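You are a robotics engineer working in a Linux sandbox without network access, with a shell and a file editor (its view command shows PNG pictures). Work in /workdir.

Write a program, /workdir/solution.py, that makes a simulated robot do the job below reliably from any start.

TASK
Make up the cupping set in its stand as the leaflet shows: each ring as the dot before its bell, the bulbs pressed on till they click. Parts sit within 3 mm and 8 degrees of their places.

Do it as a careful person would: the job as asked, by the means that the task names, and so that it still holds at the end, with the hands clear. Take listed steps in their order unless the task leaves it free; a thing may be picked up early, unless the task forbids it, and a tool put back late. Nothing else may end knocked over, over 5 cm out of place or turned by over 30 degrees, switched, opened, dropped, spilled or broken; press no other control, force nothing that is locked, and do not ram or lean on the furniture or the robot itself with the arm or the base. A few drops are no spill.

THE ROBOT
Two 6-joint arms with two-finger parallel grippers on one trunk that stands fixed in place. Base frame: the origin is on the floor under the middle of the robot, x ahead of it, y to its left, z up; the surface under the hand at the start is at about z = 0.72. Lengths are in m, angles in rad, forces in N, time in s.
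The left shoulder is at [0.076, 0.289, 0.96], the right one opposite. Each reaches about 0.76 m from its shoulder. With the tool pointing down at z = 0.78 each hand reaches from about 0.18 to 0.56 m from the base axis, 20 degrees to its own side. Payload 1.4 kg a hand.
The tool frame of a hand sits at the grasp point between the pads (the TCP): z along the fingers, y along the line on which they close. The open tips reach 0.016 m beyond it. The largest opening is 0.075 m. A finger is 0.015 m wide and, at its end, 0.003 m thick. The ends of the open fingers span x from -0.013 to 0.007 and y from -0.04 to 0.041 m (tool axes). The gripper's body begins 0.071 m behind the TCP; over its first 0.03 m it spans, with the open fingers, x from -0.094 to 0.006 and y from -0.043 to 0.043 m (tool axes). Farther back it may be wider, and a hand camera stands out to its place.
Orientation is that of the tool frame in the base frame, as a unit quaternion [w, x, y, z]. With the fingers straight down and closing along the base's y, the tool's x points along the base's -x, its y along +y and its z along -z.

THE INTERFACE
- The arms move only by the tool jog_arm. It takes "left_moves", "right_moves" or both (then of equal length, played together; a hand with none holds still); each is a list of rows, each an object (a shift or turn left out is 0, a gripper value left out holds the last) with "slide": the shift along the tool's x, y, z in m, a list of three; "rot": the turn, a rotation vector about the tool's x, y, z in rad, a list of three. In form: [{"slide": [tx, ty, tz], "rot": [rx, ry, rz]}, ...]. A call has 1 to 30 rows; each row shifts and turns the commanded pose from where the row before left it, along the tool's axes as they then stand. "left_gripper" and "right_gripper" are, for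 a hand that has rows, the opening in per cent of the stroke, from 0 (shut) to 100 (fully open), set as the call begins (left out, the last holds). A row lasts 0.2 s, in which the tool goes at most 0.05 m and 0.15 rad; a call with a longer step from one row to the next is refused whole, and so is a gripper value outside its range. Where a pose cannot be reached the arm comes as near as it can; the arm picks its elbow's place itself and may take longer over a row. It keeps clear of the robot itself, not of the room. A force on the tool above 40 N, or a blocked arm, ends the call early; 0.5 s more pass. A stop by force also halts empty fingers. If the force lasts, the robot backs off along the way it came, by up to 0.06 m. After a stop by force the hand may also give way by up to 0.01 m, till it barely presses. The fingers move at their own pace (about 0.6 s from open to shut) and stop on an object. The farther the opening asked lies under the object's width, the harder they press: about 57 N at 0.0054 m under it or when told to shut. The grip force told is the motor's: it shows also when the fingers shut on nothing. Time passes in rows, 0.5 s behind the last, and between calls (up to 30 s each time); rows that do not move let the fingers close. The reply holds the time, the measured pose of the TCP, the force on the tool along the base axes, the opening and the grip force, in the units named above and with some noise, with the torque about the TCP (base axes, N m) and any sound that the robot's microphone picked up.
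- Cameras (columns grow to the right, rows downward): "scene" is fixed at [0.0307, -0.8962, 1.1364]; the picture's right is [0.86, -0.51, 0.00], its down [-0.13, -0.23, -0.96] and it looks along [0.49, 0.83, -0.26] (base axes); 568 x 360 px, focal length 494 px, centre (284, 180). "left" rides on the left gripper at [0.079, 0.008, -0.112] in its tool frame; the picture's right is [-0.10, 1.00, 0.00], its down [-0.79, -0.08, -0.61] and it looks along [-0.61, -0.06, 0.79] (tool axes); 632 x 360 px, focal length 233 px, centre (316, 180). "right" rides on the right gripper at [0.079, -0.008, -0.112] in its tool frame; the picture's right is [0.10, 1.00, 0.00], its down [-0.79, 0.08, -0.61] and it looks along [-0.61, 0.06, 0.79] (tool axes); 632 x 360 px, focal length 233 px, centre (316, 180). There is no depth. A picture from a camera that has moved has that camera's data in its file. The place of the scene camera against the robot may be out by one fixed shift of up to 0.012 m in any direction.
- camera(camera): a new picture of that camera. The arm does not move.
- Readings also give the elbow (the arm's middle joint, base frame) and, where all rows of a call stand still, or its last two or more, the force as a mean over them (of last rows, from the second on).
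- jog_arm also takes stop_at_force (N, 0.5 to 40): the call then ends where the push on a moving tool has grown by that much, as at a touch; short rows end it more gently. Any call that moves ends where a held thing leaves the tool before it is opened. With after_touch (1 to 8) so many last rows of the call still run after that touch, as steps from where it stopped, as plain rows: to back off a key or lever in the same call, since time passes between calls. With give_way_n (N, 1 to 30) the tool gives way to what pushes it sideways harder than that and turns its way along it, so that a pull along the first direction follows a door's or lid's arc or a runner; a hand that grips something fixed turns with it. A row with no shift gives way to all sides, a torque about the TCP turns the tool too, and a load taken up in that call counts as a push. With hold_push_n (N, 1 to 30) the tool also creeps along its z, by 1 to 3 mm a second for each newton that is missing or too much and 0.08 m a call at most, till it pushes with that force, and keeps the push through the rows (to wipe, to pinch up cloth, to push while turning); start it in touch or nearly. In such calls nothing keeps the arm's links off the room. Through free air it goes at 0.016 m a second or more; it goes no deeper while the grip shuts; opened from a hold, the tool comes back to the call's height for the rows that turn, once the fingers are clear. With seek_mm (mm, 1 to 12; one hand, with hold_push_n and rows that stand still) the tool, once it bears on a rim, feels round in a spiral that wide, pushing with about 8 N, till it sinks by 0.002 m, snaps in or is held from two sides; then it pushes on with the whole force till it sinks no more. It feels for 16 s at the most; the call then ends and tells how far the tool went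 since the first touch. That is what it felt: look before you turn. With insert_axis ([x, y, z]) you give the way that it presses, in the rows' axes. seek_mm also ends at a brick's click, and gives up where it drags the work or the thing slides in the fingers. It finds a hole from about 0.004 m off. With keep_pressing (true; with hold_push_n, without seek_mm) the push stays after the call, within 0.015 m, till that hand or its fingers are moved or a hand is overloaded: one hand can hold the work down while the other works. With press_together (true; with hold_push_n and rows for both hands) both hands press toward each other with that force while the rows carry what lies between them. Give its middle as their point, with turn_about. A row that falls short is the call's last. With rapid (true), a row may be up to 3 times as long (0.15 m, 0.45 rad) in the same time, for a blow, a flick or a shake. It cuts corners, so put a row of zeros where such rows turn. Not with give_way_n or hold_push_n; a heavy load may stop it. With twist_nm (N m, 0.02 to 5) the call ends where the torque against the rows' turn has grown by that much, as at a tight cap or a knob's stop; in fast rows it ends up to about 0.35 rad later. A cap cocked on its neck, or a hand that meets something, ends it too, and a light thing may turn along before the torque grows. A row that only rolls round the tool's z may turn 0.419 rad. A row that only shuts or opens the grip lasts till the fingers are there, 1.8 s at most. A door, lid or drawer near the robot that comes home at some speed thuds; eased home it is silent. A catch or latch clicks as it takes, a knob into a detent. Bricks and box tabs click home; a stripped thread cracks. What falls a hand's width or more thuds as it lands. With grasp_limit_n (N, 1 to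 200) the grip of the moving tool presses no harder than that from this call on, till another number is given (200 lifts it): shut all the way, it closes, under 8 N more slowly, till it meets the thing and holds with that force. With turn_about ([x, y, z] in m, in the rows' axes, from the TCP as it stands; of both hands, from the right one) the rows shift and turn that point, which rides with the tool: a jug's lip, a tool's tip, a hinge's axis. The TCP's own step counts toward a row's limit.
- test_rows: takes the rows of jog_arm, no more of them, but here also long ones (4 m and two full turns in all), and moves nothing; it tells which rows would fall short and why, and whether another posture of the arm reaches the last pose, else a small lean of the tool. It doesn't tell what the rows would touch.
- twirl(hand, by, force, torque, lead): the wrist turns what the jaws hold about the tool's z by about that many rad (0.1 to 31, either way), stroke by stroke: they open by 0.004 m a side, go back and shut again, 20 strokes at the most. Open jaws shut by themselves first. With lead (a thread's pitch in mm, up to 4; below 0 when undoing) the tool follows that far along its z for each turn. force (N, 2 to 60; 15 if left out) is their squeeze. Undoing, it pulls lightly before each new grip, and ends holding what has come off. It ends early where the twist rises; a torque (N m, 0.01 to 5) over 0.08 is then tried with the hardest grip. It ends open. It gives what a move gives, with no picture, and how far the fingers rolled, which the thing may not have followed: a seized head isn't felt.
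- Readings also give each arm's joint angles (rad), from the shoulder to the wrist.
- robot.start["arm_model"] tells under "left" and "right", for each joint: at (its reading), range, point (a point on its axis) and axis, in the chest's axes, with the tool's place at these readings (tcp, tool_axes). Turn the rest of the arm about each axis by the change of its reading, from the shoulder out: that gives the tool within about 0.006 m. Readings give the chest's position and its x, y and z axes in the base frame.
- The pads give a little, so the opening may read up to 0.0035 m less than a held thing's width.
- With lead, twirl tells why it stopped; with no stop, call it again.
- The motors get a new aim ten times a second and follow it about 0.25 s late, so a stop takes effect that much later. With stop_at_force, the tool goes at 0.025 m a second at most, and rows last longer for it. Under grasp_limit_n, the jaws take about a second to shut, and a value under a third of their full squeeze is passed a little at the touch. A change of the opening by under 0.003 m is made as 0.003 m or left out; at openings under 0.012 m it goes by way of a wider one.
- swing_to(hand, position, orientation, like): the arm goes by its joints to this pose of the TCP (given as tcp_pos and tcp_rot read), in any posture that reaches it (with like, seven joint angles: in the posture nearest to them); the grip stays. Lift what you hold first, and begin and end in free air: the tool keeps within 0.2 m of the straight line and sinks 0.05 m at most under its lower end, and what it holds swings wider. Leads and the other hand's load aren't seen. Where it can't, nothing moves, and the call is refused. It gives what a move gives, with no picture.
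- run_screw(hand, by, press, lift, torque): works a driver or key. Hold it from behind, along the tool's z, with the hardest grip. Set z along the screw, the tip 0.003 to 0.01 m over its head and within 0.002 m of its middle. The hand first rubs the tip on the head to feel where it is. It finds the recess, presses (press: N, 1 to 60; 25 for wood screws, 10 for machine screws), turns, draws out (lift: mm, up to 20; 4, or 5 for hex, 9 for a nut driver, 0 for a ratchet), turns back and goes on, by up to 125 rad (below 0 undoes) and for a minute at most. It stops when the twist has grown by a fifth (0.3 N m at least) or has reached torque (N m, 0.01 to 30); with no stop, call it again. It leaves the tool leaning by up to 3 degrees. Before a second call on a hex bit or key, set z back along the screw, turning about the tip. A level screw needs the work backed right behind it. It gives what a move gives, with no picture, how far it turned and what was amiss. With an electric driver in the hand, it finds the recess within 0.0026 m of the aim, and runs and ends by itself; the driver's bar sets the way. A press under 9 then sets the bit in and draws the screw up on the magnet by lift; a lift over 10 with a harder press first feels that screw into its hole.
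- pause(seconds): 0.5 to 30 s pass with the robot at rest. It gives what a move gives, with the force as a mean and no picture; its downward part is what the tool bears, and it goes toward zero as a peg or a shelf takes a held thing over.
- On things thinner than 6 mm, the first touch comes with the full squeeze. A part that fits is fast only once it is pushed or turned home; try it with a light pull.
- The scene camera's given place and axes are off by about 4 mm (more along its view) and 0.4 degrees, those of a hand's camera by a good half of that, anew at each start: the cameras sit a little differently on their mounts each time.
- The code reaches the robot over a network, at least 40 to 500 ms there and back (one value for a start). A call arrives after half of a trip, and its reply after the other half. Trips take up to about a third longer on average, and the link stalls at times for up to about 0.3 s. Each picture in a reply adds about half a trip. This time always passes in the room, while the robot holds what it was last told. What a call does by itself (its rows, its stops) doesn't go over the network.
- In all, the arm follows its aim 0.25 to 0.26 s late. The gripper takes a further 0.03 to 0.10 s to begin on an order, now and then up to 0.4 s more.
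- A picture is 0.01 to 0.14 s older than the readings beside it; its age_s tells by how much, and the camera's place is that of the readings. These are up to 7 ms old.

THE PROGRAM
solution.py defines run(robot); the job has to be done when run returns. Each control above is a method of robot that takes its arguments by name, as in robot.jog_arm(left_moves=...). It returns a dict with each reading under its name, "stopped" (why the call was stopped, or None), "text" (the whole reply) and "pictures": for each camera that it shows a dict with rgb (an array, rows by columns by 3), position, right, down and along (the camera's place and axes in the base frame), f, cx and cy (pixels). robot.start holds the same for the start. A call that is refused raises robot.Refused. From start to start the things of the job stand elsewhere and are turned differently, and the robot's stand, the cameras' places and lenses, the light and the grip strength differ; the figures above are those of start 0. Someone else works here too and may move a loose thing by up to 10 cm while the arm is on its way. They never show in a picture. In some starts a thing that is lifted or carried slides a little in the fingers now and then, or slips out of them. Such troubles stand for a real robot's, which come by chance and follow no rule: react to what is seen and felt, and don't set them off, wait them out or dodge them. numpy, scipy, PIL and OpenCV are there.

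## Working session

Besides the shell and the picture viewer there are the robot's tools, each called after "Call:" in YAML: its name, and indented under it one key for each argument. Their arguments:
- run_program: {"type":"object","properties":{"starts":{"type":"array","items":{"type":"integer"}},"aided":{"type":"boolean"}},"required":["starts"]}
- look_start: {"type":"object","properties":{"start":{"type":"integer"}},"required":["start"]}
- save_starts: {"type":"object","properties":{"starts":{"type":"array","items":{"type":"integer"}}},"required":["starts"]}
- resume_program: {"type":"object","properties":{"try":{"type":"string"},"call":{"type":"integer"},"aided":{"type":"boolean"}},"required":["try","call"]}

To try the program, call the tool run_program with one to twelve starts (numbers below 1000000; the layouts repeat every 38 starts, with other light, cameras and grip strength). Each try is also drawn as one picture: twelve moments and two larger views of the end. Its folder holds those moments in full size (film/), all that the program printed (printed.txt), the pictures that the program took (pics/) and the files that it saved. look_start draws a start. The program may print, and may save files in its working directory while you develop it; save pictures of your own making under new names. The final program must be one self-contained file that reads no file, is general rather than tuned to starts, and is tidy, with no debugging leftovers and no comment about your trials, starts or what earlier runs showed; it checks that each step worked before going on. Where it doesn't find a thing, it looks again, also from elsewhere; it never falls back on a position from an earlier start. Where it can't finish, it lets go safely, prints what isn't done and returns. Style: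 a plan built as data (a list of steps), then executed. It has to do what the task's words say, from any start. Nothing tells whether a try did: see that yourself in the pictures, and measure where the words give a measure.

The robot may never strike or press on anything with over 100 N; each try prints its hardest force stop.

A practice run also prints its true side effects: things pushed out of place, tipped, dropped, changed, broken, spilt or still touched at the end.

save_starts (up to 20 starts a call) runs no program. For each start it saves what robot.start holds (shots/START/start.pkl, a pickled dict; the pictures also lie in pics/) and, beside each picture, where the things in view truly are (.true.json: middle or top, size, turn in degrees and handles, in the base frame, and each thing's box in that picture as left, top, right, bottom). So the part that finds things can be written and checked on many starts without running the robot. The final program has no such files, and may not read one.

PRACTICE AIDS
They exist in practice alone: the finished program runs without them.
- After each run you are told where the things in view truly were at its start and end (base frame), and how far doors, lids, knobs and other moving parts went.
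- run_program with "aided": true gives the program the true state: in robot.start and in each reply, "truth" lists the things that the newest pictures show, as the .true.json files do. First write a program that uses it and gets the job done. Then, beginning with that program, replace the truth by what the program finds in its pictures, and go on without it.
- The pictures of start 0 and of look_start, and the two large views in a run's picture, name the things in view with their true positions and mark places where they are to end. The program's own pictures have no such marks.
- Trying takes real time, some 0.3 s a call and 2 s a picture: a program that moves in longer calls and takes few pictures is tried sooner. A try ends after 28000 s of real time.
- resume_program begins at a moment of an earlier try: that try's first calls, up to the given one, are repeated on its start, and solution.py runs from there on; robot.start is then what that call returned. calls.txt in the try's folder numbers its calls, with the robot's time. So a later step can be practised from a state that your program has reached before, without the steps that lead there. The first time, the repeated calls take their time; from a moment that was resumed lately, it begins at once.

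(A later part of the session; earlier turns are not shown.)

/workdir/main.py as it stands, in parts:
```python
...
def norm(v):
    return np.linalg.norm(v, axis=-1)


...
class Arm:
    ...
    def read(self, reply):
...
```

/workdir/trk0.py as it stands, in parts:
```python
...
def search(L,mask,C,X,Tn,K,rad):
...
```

```bash
cd /workdir && cat src/h_steps.py; cat src/c_sight.py
```

```text
# ---------------------------------------------------------------- the plan

RING_HEIGHT, BULB_HEIGHT = .040, .0505  # over the bell's foot
MOST_MOVES, MOST_SETBACKS = 70, 12
TROUBLE = Setback, ValueError  # a fit that breaks down raises the latter


@dataclass(eq=False)
class Step:
    """Put a part of this shape in this place, or press it home there. A stage's steps may be taken in any order."""
    stage: int
    action: str
    name: str
    shape: Shape
    place: Place

    def part(self, world):
        return next((part for part in world.parts if part.place is self.place), None)

    def done(self, world):
        part = self.part(world)
        return part is not None and (part.clicked or self.action == "put")


def ring_order(views):
    """For each seat, the ring that has the colour of its dot."""
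    scores = np.zeros((4, 4))
    for view, (i, y), (k, ring) in itertools.product(views, enumerate(SEAT_Y), enumerate(RINGS)):
        pixels = view.project(carry(view.stand, (DOT_X, y, STAND_Z) + .002 * circle(6)))
        scores[i, k] += np.mean(view.sample(evidence(view, ring.look), pixels) * view.open_at(pixels))
    return [RINGS[k] for k in linear_sum_assignment(-scores)[1]]


def make_plan(rings):
    def in_hole(x, y, depth):
        return Place(pose(p=(x, y, STAND_Z - depth)), depth, hole=True)

    def on_bell(bell, y, height):
        return Place(pose(p=(SEAT_X, y, STAND_Z - SEAT_DEPTH + height)), bell.height - height)

    plan = [Step(1, "put", "the oil bottle in its hole", BOTTLE, in_hole(*BOTTLE_HOLE[:2], .016)),
            Step(2, "put", "the mushroom in its hole", MUSHROOM, in_hole(*MUSHROOM_HOLE[:2], .015))]
    for bell, ring, y in zip(BELLS, rings, SEAT_Y):
        top = on_bell(bell, y, BULB_HEIGHT)
        plan += [Step(3, "put", f"the {bell.name} in its seat", bell, in_hole(SEAT_X, y, SEAT_DEPTH)),
                 Step(4, "put", f"the {ring.name} on the {bell.name}", ring, on_bell(bell, y, RING_HEIGHT)),
                 Step(5, "put", f"a bulb on the {bell.name}", BULB, top),
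                 Step(6, "press", f"the bulb on the {bell.name} till it clicks", BULB, top)]
    return sorted(plan, key=lambda step: step.stage)


def early_move(world, arms, steps):
    """A move to make first, if a part behind the stand will be hard to get at once others stand in their holes."""
    pairs = [(part, step.place) for step in steps if step.place.hole
             for part in world.but().parts if part.shape is step.shape and not part.place]
    for part, place in pairs:
        if part.shape is not steps[0].shape and part.middle()[0] > STAND[0]:
            ahead = [BOTTLE] if part.shape is MUSHROOM else [BOTTLE, MUSHROOM] + BELLS
            others = [(p, at) for p, at in pairs if p is not part and p.shape in ahead]
            later = world.but(*[p for p, _ in others])
            later.parts += [Part(p.shape, world.where(at), at) for p, at in others]
            then = transfers(later, arms, part, [place])[0].cost
            if then > AWKWARD:
                first, cost = detour(world, later, arms, part, place)
                if cost < then - .5:
                    return first
    return None


def putting_move(world, arms, steps):
    """The move that does the easiest of these steps, or makes it easier."""
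    parts = [p for p in world.but().parts if not p.place and any(p.shape is step.shape for step in steps)]
    options, costs = {}, np.full((len(parts), len(steps)), 1000.0)
    for i, part in enumerate(parts):
        fitting = [k for k, step in enumerate(steps) if step.shape is part.shape]
        for k, transfer in zip(fitting, transfers(world, arms, part, [steps[k].place for k in fitting])):
            options[i, k], costs[i, k] = transfer, min(transfer.cost, 20)
    pairs = [pair for pair in zip(*linear_sum_assignment(costs)) if pair in options]
    if not pairs:
        raise Setback(f"the {steps[0].shape.name} can't be found")
    pair = min(pairs, key=lambda pair: costs[pair])
    return options[pair] if costs[pair] < AWKWARD else easier_move(world, arms, options[pair])


def next_move(worker, left):
    """What to do next about the steps that are left, and how."""
    world, arms = worker.world, worker.arms
    steps = [step for step in left if step.stage == left[0].stage]
    if steps[0].action == "press":
        moves = [pressing_move(world, arms, step.part(world)) for step in steps]
        action, transfer = worker.press, min(moves, key=lambda t: t.cost + 2 * (t.arm is not worker.arm))
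    else:
        early = early_move(world, arms, left) if steps[0].stage < 3 else None
        action, transfer = worker.move, early or putting_move(world, arms, steps)
    if not np.isfinite(transfer.cost):
        raise Setback(f"the {transfer.part.shape.name} can't be reached")
    return action, transfer


def execute(worker, plan):
    """Works through the plan. After a setback the hand is freed and everything is looked at anew."""
    world, setbacks, upset = worker.world, 0, False
    for _ in range(MOST_MOVES):
        transfer = None
        try:
            if upset:
                worker.free_hand()
                vacant = [Part(s.shape, world.where(s.place)) for s in plan if s.action == "put" and not s.done(world)]
                worker.check_stand(worker.take_stock(vacant))
                upset = False
            left = [step for step in plan if not step.done(world)]
            if not left:
                worker.check_stand(worker.survey([(SEAT_X, .03)]))
                return
            action, transfer = next_move(worker, left)
            action(transfer)
        except TROUBLE as setback:
            note("SETBACK", str(setback))
            print("setback:", setback)
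            if transfer:
                world.mishaps.append((transfer.arm, transfer.leave if worker.held else transfer.take))
            setbacks, upset = setbacks + 1, True
            if setbacks > MOST_SETBACKS:
                break
    if upset:
        worker.free_hand()


def run(robot):
    worker, plan = Worker(robot), []
    try:
        plan = make_plan(ring_order(worker.first_look()))
        execute(worker, plan)
    except TROUBLE as setback:
        print("can't go on:", setback)
    with contextlib.suppress(Setback):
        worker.park()
    for step in plan:
        if not step.done(worker.world):
            print("not done:", step.action, step.name)
    if not plan:
        print("not done: any part of the cupping set")
# ---------------------------------------------------------------- seeing the parts

# Colours as log(red / green), log(green / blue) and log(brightness), each against the board's.
PALETTE = {
    "pale": [(0, 0, 0), (.02, .03, -.4), (0, -.03, -.15), (-.07, -.08, .25), (-.03, -.06, .1), (.03, .04, -1)],
    "mat": [(-.13, .04, -.15), (-.17, .08, -.7), (-.07, .03, -.3)],
    "wood": [(.18, .2, -.1), (.23, .3, -.6), (.1, .14, 0), (.07, .22, .1)],
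    "dark": [(-.02, -.08, -1.9)],
    "glass": [(-.09, -.06, -.3), (-.16, -.04, -.4), (-.08, -.06, -.7)],
    "pink": [(.33, -.13, -.2), (.37, -.07, -.8), (.2, -.14, .05)],
    "brown": [(.36, .27, -1.3), (.2, .1, -1.6), (.45, .4, -1.2)],
    "jade": [(-.35, .18, -.35), (-.29, .2, -1.1)],
    "yellow": [(.05, .6, -.2), (.12, .95, -.7), (.05, .55, -1), (-.05, .4, 0), (.12, .7, -1.6)],
    "green": [(-.5, .33, -.8), (-.7, .55, -1.2), (-.42, .33, -1.5)],
    "blue": [(-.42, -.52, -.7), (-.3, -.35, -1.2)],
    "purple": [(.25, -.62, -.8), (.12, -.38, -1.2)],
}
USUAL_BOARD, USUAL_WOOD_BLUE, BURNT = np.array([230, 210, 177]), 113, 251
ALIKE = {"jade": ["green"], "green": ["jade"], "brown": ["dark"]}
COLOUR_LOW, COLOUR_STEP, COLOUR_CELLS = np.array([-.8, -.8, -2.2]), np.array([.012, .012, .1]), (120, 150, 28)
LEAFLET_FOOT, LEAFLET_FACE = np.array([.172, 0, TABLE_Z]), unit(np.array([-.28, 0, .125]))


def level_grid(box, step, z=0.0):
    x, y = np.meshgrid(np.arange(box[0], box[1], step), np.arange(box[2], box[3], step), indexing="ij")
    return np.stack([x, y, 0 * x + z], -1)


def board_colour(view):
    """The board's colour, if the view tells. Where it is burnt out, the darker stand shows how bright it is."""
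    def colours_at(points):
        pixels = view.project(points)
        return view.sample(view.rgb, pixels)[view.open_at(pixels)]

    points = level_grid(BOARD, .01, BOARD_Z).reshape(-1, 3)
    board = colours_at(points[~inside(STAND, in_frame(view.stand, points), .005) & ~view.behind_stand(points)])
    wood = colours_at(carry(view.stand, level_grid(STAND, .008, STAND_Z).reshape(-1, 3)))
    unburnt = board[board.max(1) < BURNT]
    if len(unburnt) >= .35 * len(board):
        return np.median(unburnt, 0) if len(unburnt) > 150 else None
    return USUAL_BOARD * np.median(wood[:, 2]) / USUAL_WOOD_BLUE if min(len(board), len(wood)) > 150 else None


def colour_tables():
    """For each look and each cell of colours: 1 where it clearly is this look, -1 where it clearly isn't."""
    cells = np.stack(np.meshgrid(*(np.arange(n) for n in COLOUR_CELLS), indexing="ij"), -1).reshape(-1, 3)
    colours = (COLOUR_LOW + cells * COLOUR_STEP).astype(np.float32)
    distances = {look: np.minimum.reduce([norm((colours - np.float32(c)) * np.float32((1, 1, .2))) for c in samples])
                 for look, samples in PALETTE.items()}
    tables = {}
    for look in PALETTE:
        own = [look] + ALIKE.get(look, [])
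        near = np.minimum.reduce([distances[n] for n in own])
        far = np.minimum.reduce([d for n, d in distances.items() if n not in own])
        tables[look] = np.clip(2.5 * (far - near) / (far + near + .02), -1, 1)
    return tables


COLOUR_TABLES = colour_tables()


def sort_colours(view, white):
    """Gives the view its pixels' colour cells, and the pictures in which glass shows."""
    white = np.float32(white + 5)
    shares = (view.rgb + 5) / white
    shares = np.where(view.rgb < BURNT, shares, shares.max(2, keepdims=True))  # burnt out, it is brighter than it reads
    colours = np.log(shares) @ np.float32([(1, 0, 1 / 3), (-1, 1, 1 / 3), (0, -1, 1 / 3)])
    cells = np.round((colours - COLOUR_LOW) / COLOUR_STEP).astype(int)
    view.cells = np.ravel_multi_index(np.moveaxis(cells, -1, 0), COLOUR_CELLS, mode="clip").astype(np.int32)
    view.blueness = np.log(shares * white + 5) @ np.float32((-1.6, 0, .6))
    # Glass before wood looks pale, so pale counts as glass where nothing pale is behind.
    pale, wood = np.zeros((2,) + view.hidden.shape, np.uint8)
    view.paint(pale, level_grid(BOARD, .0099, BOARD_Z).reshape(-1, 3), 3)
    view.paint(pale, level_grid((0, .3, -.4, .4), .02).reshape(-1, 3)[:, [0, 1, 0]] * (.447, 1, 1) + LEAFLET_FOOT, 3)
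    view.paint(wood, carry(view.stand, level_grid((-.064, .065, -.132, .133), .008, STAND_Z).reshape(-1, 3)), 0)
    glass = evidence(view, "glass")
    view.maps["glass"] = np.where(pale > wood, glass, np.maximum(glass, np.minimum(evidence(view, "pale"), .5)))


def evidence(view, look):
    if look not in view.maps:
        view.maps[look] = COLOUR_TABLES[look][view.cells]
    return view.maps[look]


def outline(shape, view, P):
    """Points on the outline of a part in a view, their pixels and the directions that cross it outwards."""
    def hull(skin):
        points = carry(P, skin)
        pixels = view.project(points)
        order = cv2.convexHull(pixels.astype(np.float32), returnPoints=False)[:, 0]
        return np.c_[skin[:, 2], points, pixels][np.r_[order, order[0]]]

    def along(corners):
        way = np.r_[0, np.cumsum(norm(np.diff(corners[:, 4:], axis=0)))]
        count = int(np.clip(way[-1] / 3, 12, 80))
        at = ((np.arange(count) + .5) * way[-1] / count + np.array([[0], [-1], [1]])) % way[-1]
        here, before, after = np.stack([np.interp(at, way, c) for c in corners.T], -1)
        return np.c_[here, unit(after[:, 4:] - before[:, 4:])[:, ::-1] * (1, -1)]

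    def outside(corners, edge):
        normals = unit(np.diff(corners[:, 4:], axis=0))[:, ::-1] * (1, -1)
        return (edge[:, 4:6] @ normals.T - np.sum(corners[1:, 4:] * normals, 1)).max(1)

    hulls, edges = [hull(skin) for skin in shape.skins], []
    for corners in hulls:
        edge = along(corners)
        for other in hulls:
            edge = edge if other is corners else edge[outside(other, edge) > 1.5]
        edges.append(edge)
    if shape.bore:
        mouths = [hull(shape.bore * circle(40) + z * UP) for z in (0, shape.height)]
        for corners, other in (mouths, mouths[::-1]):
            edge = along(corners)
            edges.append(edge[outside(other, edge) < -1.5] * (1, 1, 1, 1, 1, 1, -1, -1))
    edge = np.vstack(edges)
    for low, high in shape.blank:
        edge = edge[(edge[:, 0] < low) | (edge[:, 0] > high)]
    return edge[:, 1:4], edge[:, 4:6], edge[:, 6:]


def scale_at(view, point):
    """Pixels per metre at this point; 0 if it is out of sight."""
    depth = (point - view.camera[:3, 3]) @ view.camera[:3, 2]
    return view.f / depth if depth > .05 and np.all(abs(view.project(point) - view.centre) < view.size / 2) else 0


def contrasts(shape, view, P, shifts, hidden=None):
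    """For shifts of a part: the sum over its outline of how much it looks like an edge, and the share in sight."""
    points, _, normals = outline(shape, view, P)
    pixels = view.project(points + shifts[:, None])
    across = normals * scale_at(view, P[:3, 3] + P[:3, 2] * shape.height / 2) * .001
    seen = view.open_at(pixels, hidden) & ~view.behind_stand(points + .002 * UP)
    inner, outer = (5, 1.5) if shape.look == "glass" else (2, 2.5)
    inner, outer = pixels - inner * across, pixels + outer * across
    look = evidence(view, shape.look)
    values = (view.sample(look, inner) - view.sample(look, outer)) / 2
    if shape.look == "glass":
        values = values / 2 + np.clip(view.sample(view.blueness, inner) - view.sample(view.blueness, outer), -.3, .3) / .6
    return (values * seen).mean(1), seen.mean(1)


def edge_offsets(shape, view, pixels, normals, reach, scale):
    """How far outside the predicted outline the part's edge shows, in pixels, and where it does."""
    if shape.look == "glass":
        half = int(np.clip(round(.004 * scale), 2, 12))
        values = view.profiles(view.blueness, pixels, normals, reach + half / 2 - 1)
        sums = np.cumsum(np.pad(values, ((0, 0), (1, 0))), 1)
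        boxes = (sums[:, half:] - sums[:, :-half]) / half
        return strongest(boxes[:, :-half - 1] - boxes[:, half + 1:], reach, .06)
    values = view.profiles(evidence(view, shape.look), pixels, normals, reach)
    offsets, found = strongest(values[:, :-4] - values[:, 4:], reach, .35)
    values = view.profiles(view.rgb, pixels + offsets[:, None] * normals, normals, 2)
    change = unit(values[:, -2] - values[:, 3])[:, None]
    finer, sharp = strongest(np.sum((values[:, 5:-1] - values[:, 1:-5]) * change, 2), 1.5, 10)
    return offsets + finer * sharp, found


# Heights on a bell, and how far inside its outline the glass there begins to look blue.
GLASS_INSETS = np.array([(1, 6, 13, 19, 25, 40, 43, 57, 60), (.2, 2.9, 2.6, 1.9, 1.5, 1.2, .2, .2, .9)]) / 1000


def edge_equations(shape, view, P, reach, hidden):
    """Normal equations for the shift and turn of a part about its middle, from one view; and the edge counts."""
    middle = P[:3, 3] + P[:3, 2] * shape.height / 2
    scale = scale_at(view, middle)
    if not scale:
        return np.zeros((6, 6)), np.zeros(6), np.zeros(2)
    points, pixels, normals = outline(shape, view, P)
    seen = view.open_at(pixels, hidden) & ~view.behind_stand(points + .002 * UP)
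    if seen.sum() < 6:
        return np.zeros((6, 6)), np.zeros(6), np.zeros(2)
    points, pixels, normals = points[seen], pixels[seen], normals[seen]
    insets = np.interp(in_frame(P, points)[:, 2:], *GLASS_INSETS) * scale * (shape.look == "glass")
    offsets, found = edge_offsets(shape, view, pixels - insets * normals, normals, max(2, round(reach * scale)), scale)
    slopes = np.sum((view.project(points[:, None] + 1e-5 * np.eye(3)) - pixels[:, None]) * normals[:, None], 2) / 1e-5
    J = np.c_[slopes, np.cross(points - middle, slopes), normals, np.ones(len(points))]
    spread = max(reach / 2.5, .001 if shape.look == "glass" else .0005) * scale + .3
    weights = found / (1 + (offsets / spread) ** 2) ** 2 / spread ** 2 / 2
    H, b = J.T @ (J * weights[:, None]), J.T @ (weights * offsets)
    gain = H[:6, 6:] @ inv(H[6:, 6:] + np.diag((np.array([view.blur, view.blur, .0004]) * scale) ** -2))
    counts = np.sum(found & (abs(offsets) < spread)), len(offsets)
    return H[:6, :6] - gain @ H[6:, :6], b[:6] - gain @ b[6:], np.array(counts)


def lowest_gap(shape, P, stand):
    """The point of a part that is nearest to the ground, and its height over it."""
    points = carry(P, shape.skin)
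    gaps = points[:, 2] - ground(points, stand)
    return points[np.argmin(gaps)], gaps.min()


def fit_part(shape, start, sights, information, reaches, resting=False):
    """Fits a part's pose to its outline in (view, hidden) pairs.

    `information` tells how well the shift and turn about its middle are known at `start`. Returns the
    pose, the information on it, the number of edge points that fit and the number in sight."""
    P, total = start, np.zeros(6)
    for reach in reaches:
        middle = P[:3, 3] + P[:3, 2] * shape.height / 2
        H, b, counts = (sum(x) for x in zip(*[edge_equations(shape, v, P, reach, hidden) for v, hidden in sights]))
        if resting:
            point, gap = lowest_gap(shape, P, sights[-1][0].stand)
            J, weight = np.r_[UP, np.cross(point - middle, UP)], 1 / (.0005 ** 2 + gap ** 2)
            H, b = H + weight * np.outer(J, J), b - weight * J * gap
        change = np.linalg.solve(H + information, b - information @ total)
        P, total = moved(P, middle, change), total + change
    return P, H + information, *counts


def loose(shift, angle):
    return np.diag(np.repeat([shift, angle], 3) ** -2.0)


def resting_pose(shape, middle, R, stand):
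    P = pose(R, middle - R[:, 2] * shape.height / 2)
    under = carry(P, shape.skin)
    return shifted(P, UP * (ground(middle, stand) - under[:, 2].min()))


def level_around(spots, radius, stand):
    """Whether the ground is flat within this radius: no edge, peg or hole."""
    around = spots[..., None, :] + radius * circle(12)
    heights = ground(around, stand)
    return (np.ptp(heights, axis=-1) == 0) & np.all((heights < STAND_Z) & ~inside(PEGS, around), -1)


def fit_resting(shape, start, sights, doubt=.01):
    """The pose of a part on the ground and how well it matches. It stands flat unless the views say otherwise."""
    reaches = (.008, .006, .005, .004, .003, .003, .002, .0015)[doubt < .008:]

    def fitted(start, information, resting):
        P, _, fitting, in_sight = fit_part(shape, start, sights, information, reaches, resting)
        return P, match(shape, P, sights, fitting, in_sight)

    stand = sights[-1][0].stand
    P, score = fitted(start, loose(doubt, .3), True)
    if shape.bore and P[2, 2] < 0:
        P = P @ pose(turn(0, np.pi), UP * shape.height)
    tilt = angle_between(P[:3, 2], UP)
    if tilt > 50 * DEG:
        return P, score
    middle = carry(start if start[2, 2] > .99 else P, UP[None] * shape.height / 2)[0]
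    sliding = np.diag([doubt ** -2, doubt ** -2, 1e10, 1e7, 1e7, 1e7])
    upright = fitted(resting_pose(shape, middle, np.eye(3), stand), sliding, False)
    propped = tilt > 5 * DEG or abs(lowest_gap(shape, P, stand)[1]) > .004
    margin = .04 if propped and not level_around(middle, shape.radius + .004, stand) else .2
    return (P, score) if score > upright[1] + margin else upright


CLEAR, SURE = .2, .33  # the least match that counts as seeing a part where it should be, and as finding one
SPOT_HEIGHTS = {"glass": (.016, .028), "pink": (.022,), "brown": (.005, .016, .058), "jade": (.016, .04)}
LYING = [turn(2, yaw) @ turn(1, tilt) for tilt in (75 * DEG, 100 * DEG) for yaw in np.arange(0, 360, 30) * DEG]
LEANING = [turn(2, yaw) @ turn(1, tilt) for tilt in (30 * DEG, 90 * DEG) for yaw in np.arange(0, 360, 60) * DEG]


def spots(look, views, box, heights, count):
    """Places at which most views show this look, the clearest first."""
    cell = .004
    points = level_grid(box, cell)
    points[..., 2] = ground(points, views[-1].stand)
    points = points + np.multiply.outer(heights, UP)[:, None, None]
    total, weight = np.zeros(points.shape[:-1]), np.full(points.shape[:-1], .7)
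    for view in views:
        pixels = view.project(points)
        seen = view.open_at(pixels) & ~view.behind_stand(points)
        total += seen * view.sample(evidence(view, look), pixels)
        weight += seen
    scores = np.array([cv2.blur(np.maximum(layer + .3, 0), (5, 5)) for layer in total / weight]).max(0)
    found = []
    for _ in range(count):
        best = np.unravel_index(np.argmax(scores), scores.shape)
        if scores[best] < .15:
            break
        found.append(points[0][best] - heights[0] * UP)
        scores[norm(points[0][..., :2] - found[-1][:2]) < .03] = 0
    return found


def best_views(views, point, count):
    useful = [v for v in views if scale_at(v, point) and v.open_at(v.project(point))]
    return sorted(useful, key=lambda v: norm(v.camera[:3, 3] - point))[:count]


def likeliest_poses(shape, spot, views, count=3):
    """Resting poses near the spot that match the views best."""
    stand = views[-1].stand
    shifts = level_grid((-.015, .016, -.015, .016), .003).reshape(-1, 3)
    shifts[:, 2] = ground(spot + shifts, stand) - ground(spot, stand)
    tried = []
    for R in [np.eye(3)] + (LEANING if shape.bore else LYING):
        P = resting_pose(shape, spot, R, stand)
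        values, shares = (sum(x) for x in zip(*[contrasts(shape, v, P, shifts) for v in views]))
        scores = values / (shares + .5)
        tried.append((scores.max() + .05 * (R[2, 2] == 1), shifted(P, shifts[np.argmax(scores)])))
    return [P for _, P in sorted(tried, key=lambda t: -t[0])[:count]]


def clarity(shape, P, sights):
    """How clearly a part shows at this pose: 1 at best, 0 for not at all; and in how many views."""
    values, shares = (sum(x)[0] for x in zip(*[contrasts(shape, v, P, np.zeros((1, 3)), hidden) for v, hidden in sights]))
    return values / (shares + .3), shares


def match(shape, P, sights, fitting, in_sight):
    return (clarity(shape, P, sights)[0] + fitting / (in_sight + 5)) / 2


def masked(view, part, parts):
    """The view, with the pixels that the hand or other parts hide of this part."""
    hidden = view.hidden.copy()
    eye = view.camera[:3, 3]
    for other in parts:
        if other is not part and other.pose is not None:
            if other.shape.look == part.shape.look or norm(other.middle() - eye) < norm(part.middle() - eye):
                for skin in other.shape.skins:
                    view.paint(hidden, carry(other.pose, skin), 2)
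    return view, hidden


def find_parts(lost, known, views, guesses, box, spare):
    """Gives poses to those of the lost parts that the views show clearly, where `guesses` have them or in the box.

    It examines `spare` more spots than there are parts of each look."""
    finds = []
    for part in guesses:
        sights = [masked(v, part, known) for v in best_views(views, part.middle(), 5)]
        if sights:
            P, score = fit_resting(part.shape, part.pose, sights)
            finds.append((score, Part(part.shape, P)))
    for look in {part.shape.look for part in lost}:
        shapes = {part.shape for part in lost if part.shape.look == look}
        count = sum(part.shape.look == look for part in lost + known) + spare
        for spot in spots(look, views, box, SPOT_HEIGHTS.get(look, (.006,)), count):
            near = best_views(views, spot + .01 * UP, 5)
            for shape in shapes if near else ():
                sights = [masked(v, Part(shape, pose(p=spot)), known) for v in near]
                for start in likeliest_poses(shape, spot, near):
                    P, score = fit_resting(shape, start, sights)
                    finds.append((score, Part(shape, P)))
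    taken = list(known)
    for score, find in sorted(finds, key=lambda f: -f[0]):
        part = next((p for p in lost if p.shape is find.shape and p.pose is None), None)
        if part and score > SURE and not any(find.overlaps(other) or other.overlaps(find) for other in taken):
            part.pose = find.pose
            note("found", part, score)
            taken.append(part)
```

```bash
cd /workdir && cat > w1.py <<'E'
import re,glob,sys
import numpy as np
for f in sorted(glob.glob('runs/02[5-8]_*/out.txt')+glob.glob('runs/030_*/out.txt')):
    L=open(f).read().splitlines()
    for i,l in enumerate(L):
        m=re.search(r'(refit|stock) (.*) at \[(.*?)\] t(\d+) err \[(.*?)\] true t(\d+)',l)
        if m:
            e=np.array(m.group(5).split(),float)
            if np.linalg.norm(e)>4 or (abs(int(m.group(4))-int(m.group(6)))>14 and 'ring' not in l):
                print(f.split('/')[1],l[:150])
E
python w1.py; grep -h SETBACK runs/02[68]_*/out.txt runs/030_*/out.txt | cut -c1-120
```

```text
025_start13 154 403s refit mushroom at [149.5  45.2  33. ] t0 err [ 6.5  3.2 -0. ] true t0 52/100 0.57 1.0 
025_start16 312 616s   stock tiny bell at [-20.8 353.   13.9] t101 err [52.2 29.   0.9] true t100 0.22
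025_start16 340 692s   stock tiny bell at [-17.3 353.7  14. ] t100 err [-70.3 -89.3  -0. ] true t104 0.26
025_start16 368 773s   stock tiny bell at [-14.4 354.   14. ] t100 err [-67.4 -89.    0. ] true t104 0.26
025_start16 396 850s   stock tiny bell at [-14.5 354.2  14. ] t100 err [-67.5 -88.8  -0. ] true t104 0.25
025_start16 424 930s   stock tiny bell at [-14.8 354.6  14. ] t101 err [-67.8 -88.4  -0. ] true t104 0.24
025_start16 452 1012s   stock tiny bell at [-13.9 355.   13.9] t102 err [-66.9 -88.   -0.1] true t104 0.25
025_start16 480 1093s   stock tiny bell at [-13.7 355.2  13.9] t101 err [-66.7 -87.8  -0.1] true t104 0.24
025_start16 508 1175s   stock tiny bell at [-26.6 353.3  14. ] t100 err [-79.6 -89.7   0. ] true t104 0.25
025_start16 536 1255s   stock tiny bell at [-21.5 353.6  13.9] t102 err [-74.5 -89.4  -0.1] true t104 0.25
025_start18 73 181s refit mushroom at [112.7   0.7  33. ] t0 err [3.7 1.7 0. ] true t0 53/100 0.51 0.8 
025_start2 66 196s refit medium bell at [131.1 -67.2  39. ] t0 err [ 7.1  0.8 -0. ] true t0 30/100 0.55 0.5 
025_start24 311 557s refit yellow ring at [-131.7  110.1   18.2] t28 err [-1.7  1.1  5.2] true t0 80/100 0.77 1.0 
026_start16 207 368s refit small bell at [-175.1   60.5   31. ] t0 err [3.9 2.5 0. ] true t0 48/100 0.51 1.0 
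026_start16 210 374s refit small bell at [-175.2   60.2   31. ] t0 err [ 3.8  2.2 -0. ] true t0 40/100 0.40 1.0 
026_start16 213 376s refit small bell at [-174.9   60.8   31. ] t0 err [4.1 2.8 0. ] true t0 39/100 0.37 1.0 
026_start3 236 431s refit small bell at [-177.   118.6   31. ] t0 err [ 4.  -1.4 -0. ] true t0 42/100 0.51 1.0 
026_start3 239 436s refit small bell at [-177.4  118.1   31. ] t0 err [ 3.6 -1.9 -0. ] true t0 37/100 0.44 1.0 
027_start35 96 222s refit tiny bell at [-60.6 193.1  30.2] t76 err [-1.6  1.1  8.2] true t104 52/100 0.73 1.0 
027_start35 98 233s refit tiny bell at [-60.3 192.8  30.5] t75 err [-1.3  0.8  8.5] true t104 47/100 0.73 1.0 
027_start35 101 237s refit tiny bell at [-60.2 192.9  30.4] t75 err [-1.2  0.9  8.4] true t104 57/100 0.72 1.0 
027_start35 104 239s refit tiny bell at [-60.  192.7  30.3] t75 err [-1.   0.7  8.3] true t104 54/100 0.59 1.0 
028_start49 31 88s   stock bulb at [-192.5  247.6   17.8] t91 err [-1.5  0.6  1.8] true t74 0.67
028_start53 438 774s refit green ring at [-116.2 -270.     5. ] t0 err [-4.2 -1.  -0. ] true t0 76/100 0.71 1.0 
028_start53 441 778s refit green ring at [-116.1 -270.1    5. ] t0 err [-4.1 -1.1  0. ] true t0 58/100 0.17 0.5 
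028_start53 444 781s refit green ring at [-115.9 -270.2    5. ] t0 err [-3.9 -1.2  0. ] true t0 51/100 0.14 0.5 
028_start53 545 928s refit bulb at [-157.2  290.5   16.4] t74 err [-2.2  3.5  0.4] true t75 65/100 0.77 1.0 
030_start80 402 647s refit green ring at [-203.6 -163.6    5. ] t0 err [-14.6 -52.6   0. ] true t0 52/100 -0.01 1.0 
030_start89 32 114s refit mushroom at [153.5  43.5  28.8] t51 err [10.5  1.5 -4.2] true t0 70/100 0.70 1.0 
276 492s SETBACK the bulb has been moved
638 1081s SETBACK the fingers don't get round the bulb
257 429s SETBACK the fingers don't get round the medium bell
141 341s SETBACK the small bell has been moved
704 998s SETBACK the bulb doesn't go in
114 258s SETBACK stopped in row 7 (left hand): the held thing left the tool; the commanded pose is now the measured one
328 682s SETBACK the medium bell has been moved
317 531s SETBACK the fingers don't get round the blue ring
338 592s SETBACK stopped in row 5 (right hand): the held thing left the tool; the commanded pose is now the measured one
78 197s SETBACK stopped in row 5 (right hand): the held thing left the tool; the commanded pose is now the measured one
402 647s SETBACK the green ring isn't where it was
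229 434s SETBACK the small bell has been moved
391 728s SETBACK the tiny bell doesn't go in
123 255s SETBACK the mushroom can't be reached
33 117s SETBACK the mushroom has been moved
361 635s SETBACK stopped in row 6 (left hand): the held thing left the tool; the commanded pose is now the measured one
70 209s SETBACK the oil bottle has been moved
```

```bash
cd /workdir && grep -v "stops so far" runs/030_start83/out.txt | cut -c1-170 | awk '$1>=294 && $1<=470'
```

```text
294 580s placed small bell at [-25.9  46.7  55.2] t1 err [-0.9 -0.3  0.2] true t0 56/56 0.55 0.7 
294 580s ===== tiny bell left grip 15 56/48 50/-31 to [-22. 108.] cost 4.2 cpu 95
296 595s   stand now [-3.2  0.4] 0.1
296 595s refit tiny bell at [-60. 202.  22.] t105 err [-1.  1.  0.] true t104 63/100 0.74 1.0 
300 605s refit tiny bell at [-59.8 202.1  21.9] t104 err [-0.8  1.1 -0.1] true t104 54/100 0.45 1.0 
303 608s refit tiny bell at [-59.5 201.9  22.2] t103 err [-0.5  0.9  0.2] true t104 51/100 0.28 0.9 
304 609s at [-0.8 -0.3 -0.8]
305 612s shut 0.0284 0.03 33.6 [-12.   -0.4  22.3] [ 44.    0.2 -36.7]
306 612s held tiny bell at [-59.3 201.8  21.8] t102 err [-0.3 -0.2 -0.2] true t104 0/0 0.22 0.6 hand [11.8  0.1  2.4] [ 44.    0.2 -36.7]
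308 614s held tiny bell at [-57.6 200.2  48.2] t110 err [ 2.4 -0.8  0.2] true t110 0/0 0.33 0.6 hand [13.1  0.1  7.1] [ 48.4   0.2 -30.7]
311 623s   stand now [-2.4 -0.1] 0.4
311 623s held tiny bell at [-26.9 102.3  90. ] t8 err [ 0.1 -0.7 -1. ] true t8 0/0 0.19 0.3 hand [13.1  0.1  7.1] [ 48.4   0.2 -30.7]
314 628s held tiny bell at [-24.1 111.5  69.7] t6 err [-0.1 -0.5 -0.3] true t6 0/0 0.20 0.4 hand [13.1  0.1  7.1] [ 48.4   0.2 -30.7]
319 633s   landed [-1.  -4.   1.8]
321 636s   drawn [0.1 0.1 5.3]
325 641s   pushed [ 0.4 -1.7 -8.5]
325 641s   bears [ 0.4 -1.7 -8.5]
329 647s held tiny bell at [-25.8 108.   68.7] t7 err [ 0.2  0.  -0.3] true t7 0/0 0.17 0.4 hand [13.1  0.1  7.1] [ 48.4   0.2 -30.7]
336 655s   landed [-0.8 -3.6  1.9]
338 657s   drawn [0.2 0.1 4.8]
342 663s   pushed [ 0.7 -1.5 -8.4]
342 663s   bears [ 0.7 -1.5 -8.4]
346 669s held tiny bell at [-23.9 109.7  69.7] t7 err [ 0.1 -0.3 -0.3] true t7 0/0 0.20 0.4 hand [13.1  0.1  7.1] [ 48.4   0.2 -30.7]
351 674s   landed [-0.8 -3.8  1. ]
353 677s   drawn [ 1.9 -0.   3.3]
357 682s   pushed [ 2.2 -1.6 -8.3]
357 682s   bears [ 2.2 -1.6 -8.3]
361 689s held tiny bell at [-28.5 109.6  70.8] t7 err [-0.5 -0.4 -0.2] true t7 0/0 0.23 0.5 hand [13.1  0.1  7.1] [ 48.4   0.2 -30.7]
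366 695s   landed [-1.  -3.9  0.9]
368 697s   drawn [-1.4  1.   1.9]
372 702s   pushed [-1.2 -0.7 -8.7]
372 702s   bears [-1.2 -0.7 -8.7]
376 708s   stand now [-2.8 -0.1] 0.9
376 708s held tiny bell at [-26.4 112.4  68.9] t7 err [-0.4 -0.6 -1.1] true t7 0/0 0.23 0.5 hand [13.1  0.1  7.1] [ 48.4   0.2 -30.7]
383 716s   landed [-1.2 -3.5  1. ]
385 719s   drawn [-0.5  2.1  3.1]
389 724s   pushed [-0.1  0.4 -9. ]
389 724s   bears [-0.1  0.4 -9. ]
391 728s SETBACK the tiny bell doesn't go in
394 731s held tiny bell at [-30.7 108.8 105.8] t1 err [ 0.3 -0.2 -0.2] true t1 0/0 0.35 0.4 hand [13.1  0.1  7.1] [ 48.4   0.2 -30.7]
397 740s held tiny bell at [-62.4 202.9  53.2] t103 err [ 1.6 -1.1  0.2] true t103 0/0 0.44 0.6 hand [13.1  0.1  7.1] [ 48.4   0.2 -30.7]
400 743s held tiny bell at [-62.3 201.4  29.9] t102 err [ 1.7 -0.6 -0.1] true t102 0/0 0.39 0.6 hand [13.1  0.1  7.1] [ 48.4   0.2 -30.7]
407 752s   drift [-0.6 -0.3  0. ]
407 752s   bears [ 0.9 -0.6 -0.4]
416 767s   stand now [-2.8  0.3] 0.1
436 823s   stand now [-1.7 -1.9] 0.0
439 832s   stand now [-3.3  0.4] 0.1
441 837s   stand now [-2.4  0.9] 0.3
441 837s   stock tiny bell at [-58.3 207.9  22. ] t103 err [-0.3  0.9 -0. ] true t104 0.73
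441 837s   stock yellow ring at [-157.9  144.1   10.4] t30 err [-0.9  0.1  0.4] true t28 0.79
441 837s   stock green ring at [-214.  -100.5    5. ] t0 err [0.  0.5 0. ] true t0 0.85
441 837s   stock blue ring at [-183.4 -292.8    5. ] t0 err [-0.4 -0.8  0. ] true t0 0.66
441 837s   stock purple ring at [-188.  -237.6    5. ] t0 err [-0.  -0.6  0. ] true t0 0.65
441 837s   stock bulb at [-213.3  187.7   16.5] t74 err [-0.3  0.7  0.5] true t74 0.82
441 837s   stock bulb at [-213.6   95.    16.8] t73 err [-0.6  0.   0.8] true t75 0.77
441 837s   stock bulb at [-108.5 -145.1   31.5] t0 err [-0.5 -0.1  0.5] true t0 0.76
441 837s   stock bulb at [-107.9 -215.6   31.5] t0 err [ 0.1 -0.6  0.5] true t0 0.69
441 837s placed oil bottle at [41.5 71.2 58.6] t0 err [ 0.5  0.2 -0.4] true t0 57/57 0.67 1.3 
441 837s placed mushroom at [ 41.1 -59.7  41.3] t0 err [0.1 0.3 0.3] true t0 64/64 0.75 3.0 
441 837s placed small bell at [-25.5  46.8  54.8] t1 err [ 0.5  0.8 -0.2] true t0 73/73 0.75 2.5 
441 837s placed medium bell at [-25.7 -20.7  54.8] t0 err [ 0.3  0.3 -0.2] true t0 64/64 0.68 2.1 
441 837s placed large bell at [-25.6 -95.5  55.3] t1 err [-0.6  0.5  0.3] true t0 69/69 0.74 2.2 
441 837s ===== tiny bell left grip 15 58/49 45/-1 to [-22. 108.] cost 5.2 cpu 135
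444 876s   stand now [-3.2  0.3] 0.2
444 876s refit tiny bell at [-58.9 207.7  21.9] t105 err [-0.9  0.7 -0.1] true t104 57/100 0.72 1.0 
444 876s ===== tiny bell left grip 15 55/47 50/-1 to [-22. 108.] cost 5.4 cpu 150
446 893s refit tiny bell at [-59.  207.7  22. ] t105 err [-1.   0.7  0. ] true t104 59/100 0.74 1.0 
450 904s refit tiny bell at [-59.  207.6  21.9] t105 err [-1.   0.6 -0.1] true t104 60/100 0.50 1.0 
453 906s refit tiny bell at [-58.6 207.5  22. ] t104 err [-0.6  0.5 -0. ] true t104 55/100 0.35 1.0 
455 909s at [-0.8 -0.8 -0.1]
456 912s shut 0.0284 0.03 32.3 [-11.4  -2.3  21.7] [ 44.    0.4 -36.7]
457 912s held tiny bell at [-57.1 209.3  21.8] t104 err [-0.1  0.3  0.8] true t103 0/0 0.28 0.6 hand [12.4  0.1  1.9] [ 44.    0.4 -36.7]
459 914s held tiny bell at [-60.5 210.3  55.1] t104 err [0.5 0.3 0.1] true t103 0/0 0.52 0.6 hand [12.4  0.1  1.9] [ 44.    0.4 -36.7]
462 924s   stand now [-2.4 -0.9] 0.1
462 924s held tiny bell at [-31.6 107.8  93.4] t0 err [-0.6 -0.2  1.4] true t1 0/0 0.27 0.3 hand [12.4  0.1  1.9] [ 44.    0.4 -36.7]
465 928s held tiny bell at [-25.4 109.8  70.4] t7 err [-0.4 -0.2  1.4] true t6 0/0 0.34 0.6 hand [12.4  0.1  1.9] [ 44.    0.4 -36.7]
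470 934s   landed [ 0.3 -2.5  0.1]
```

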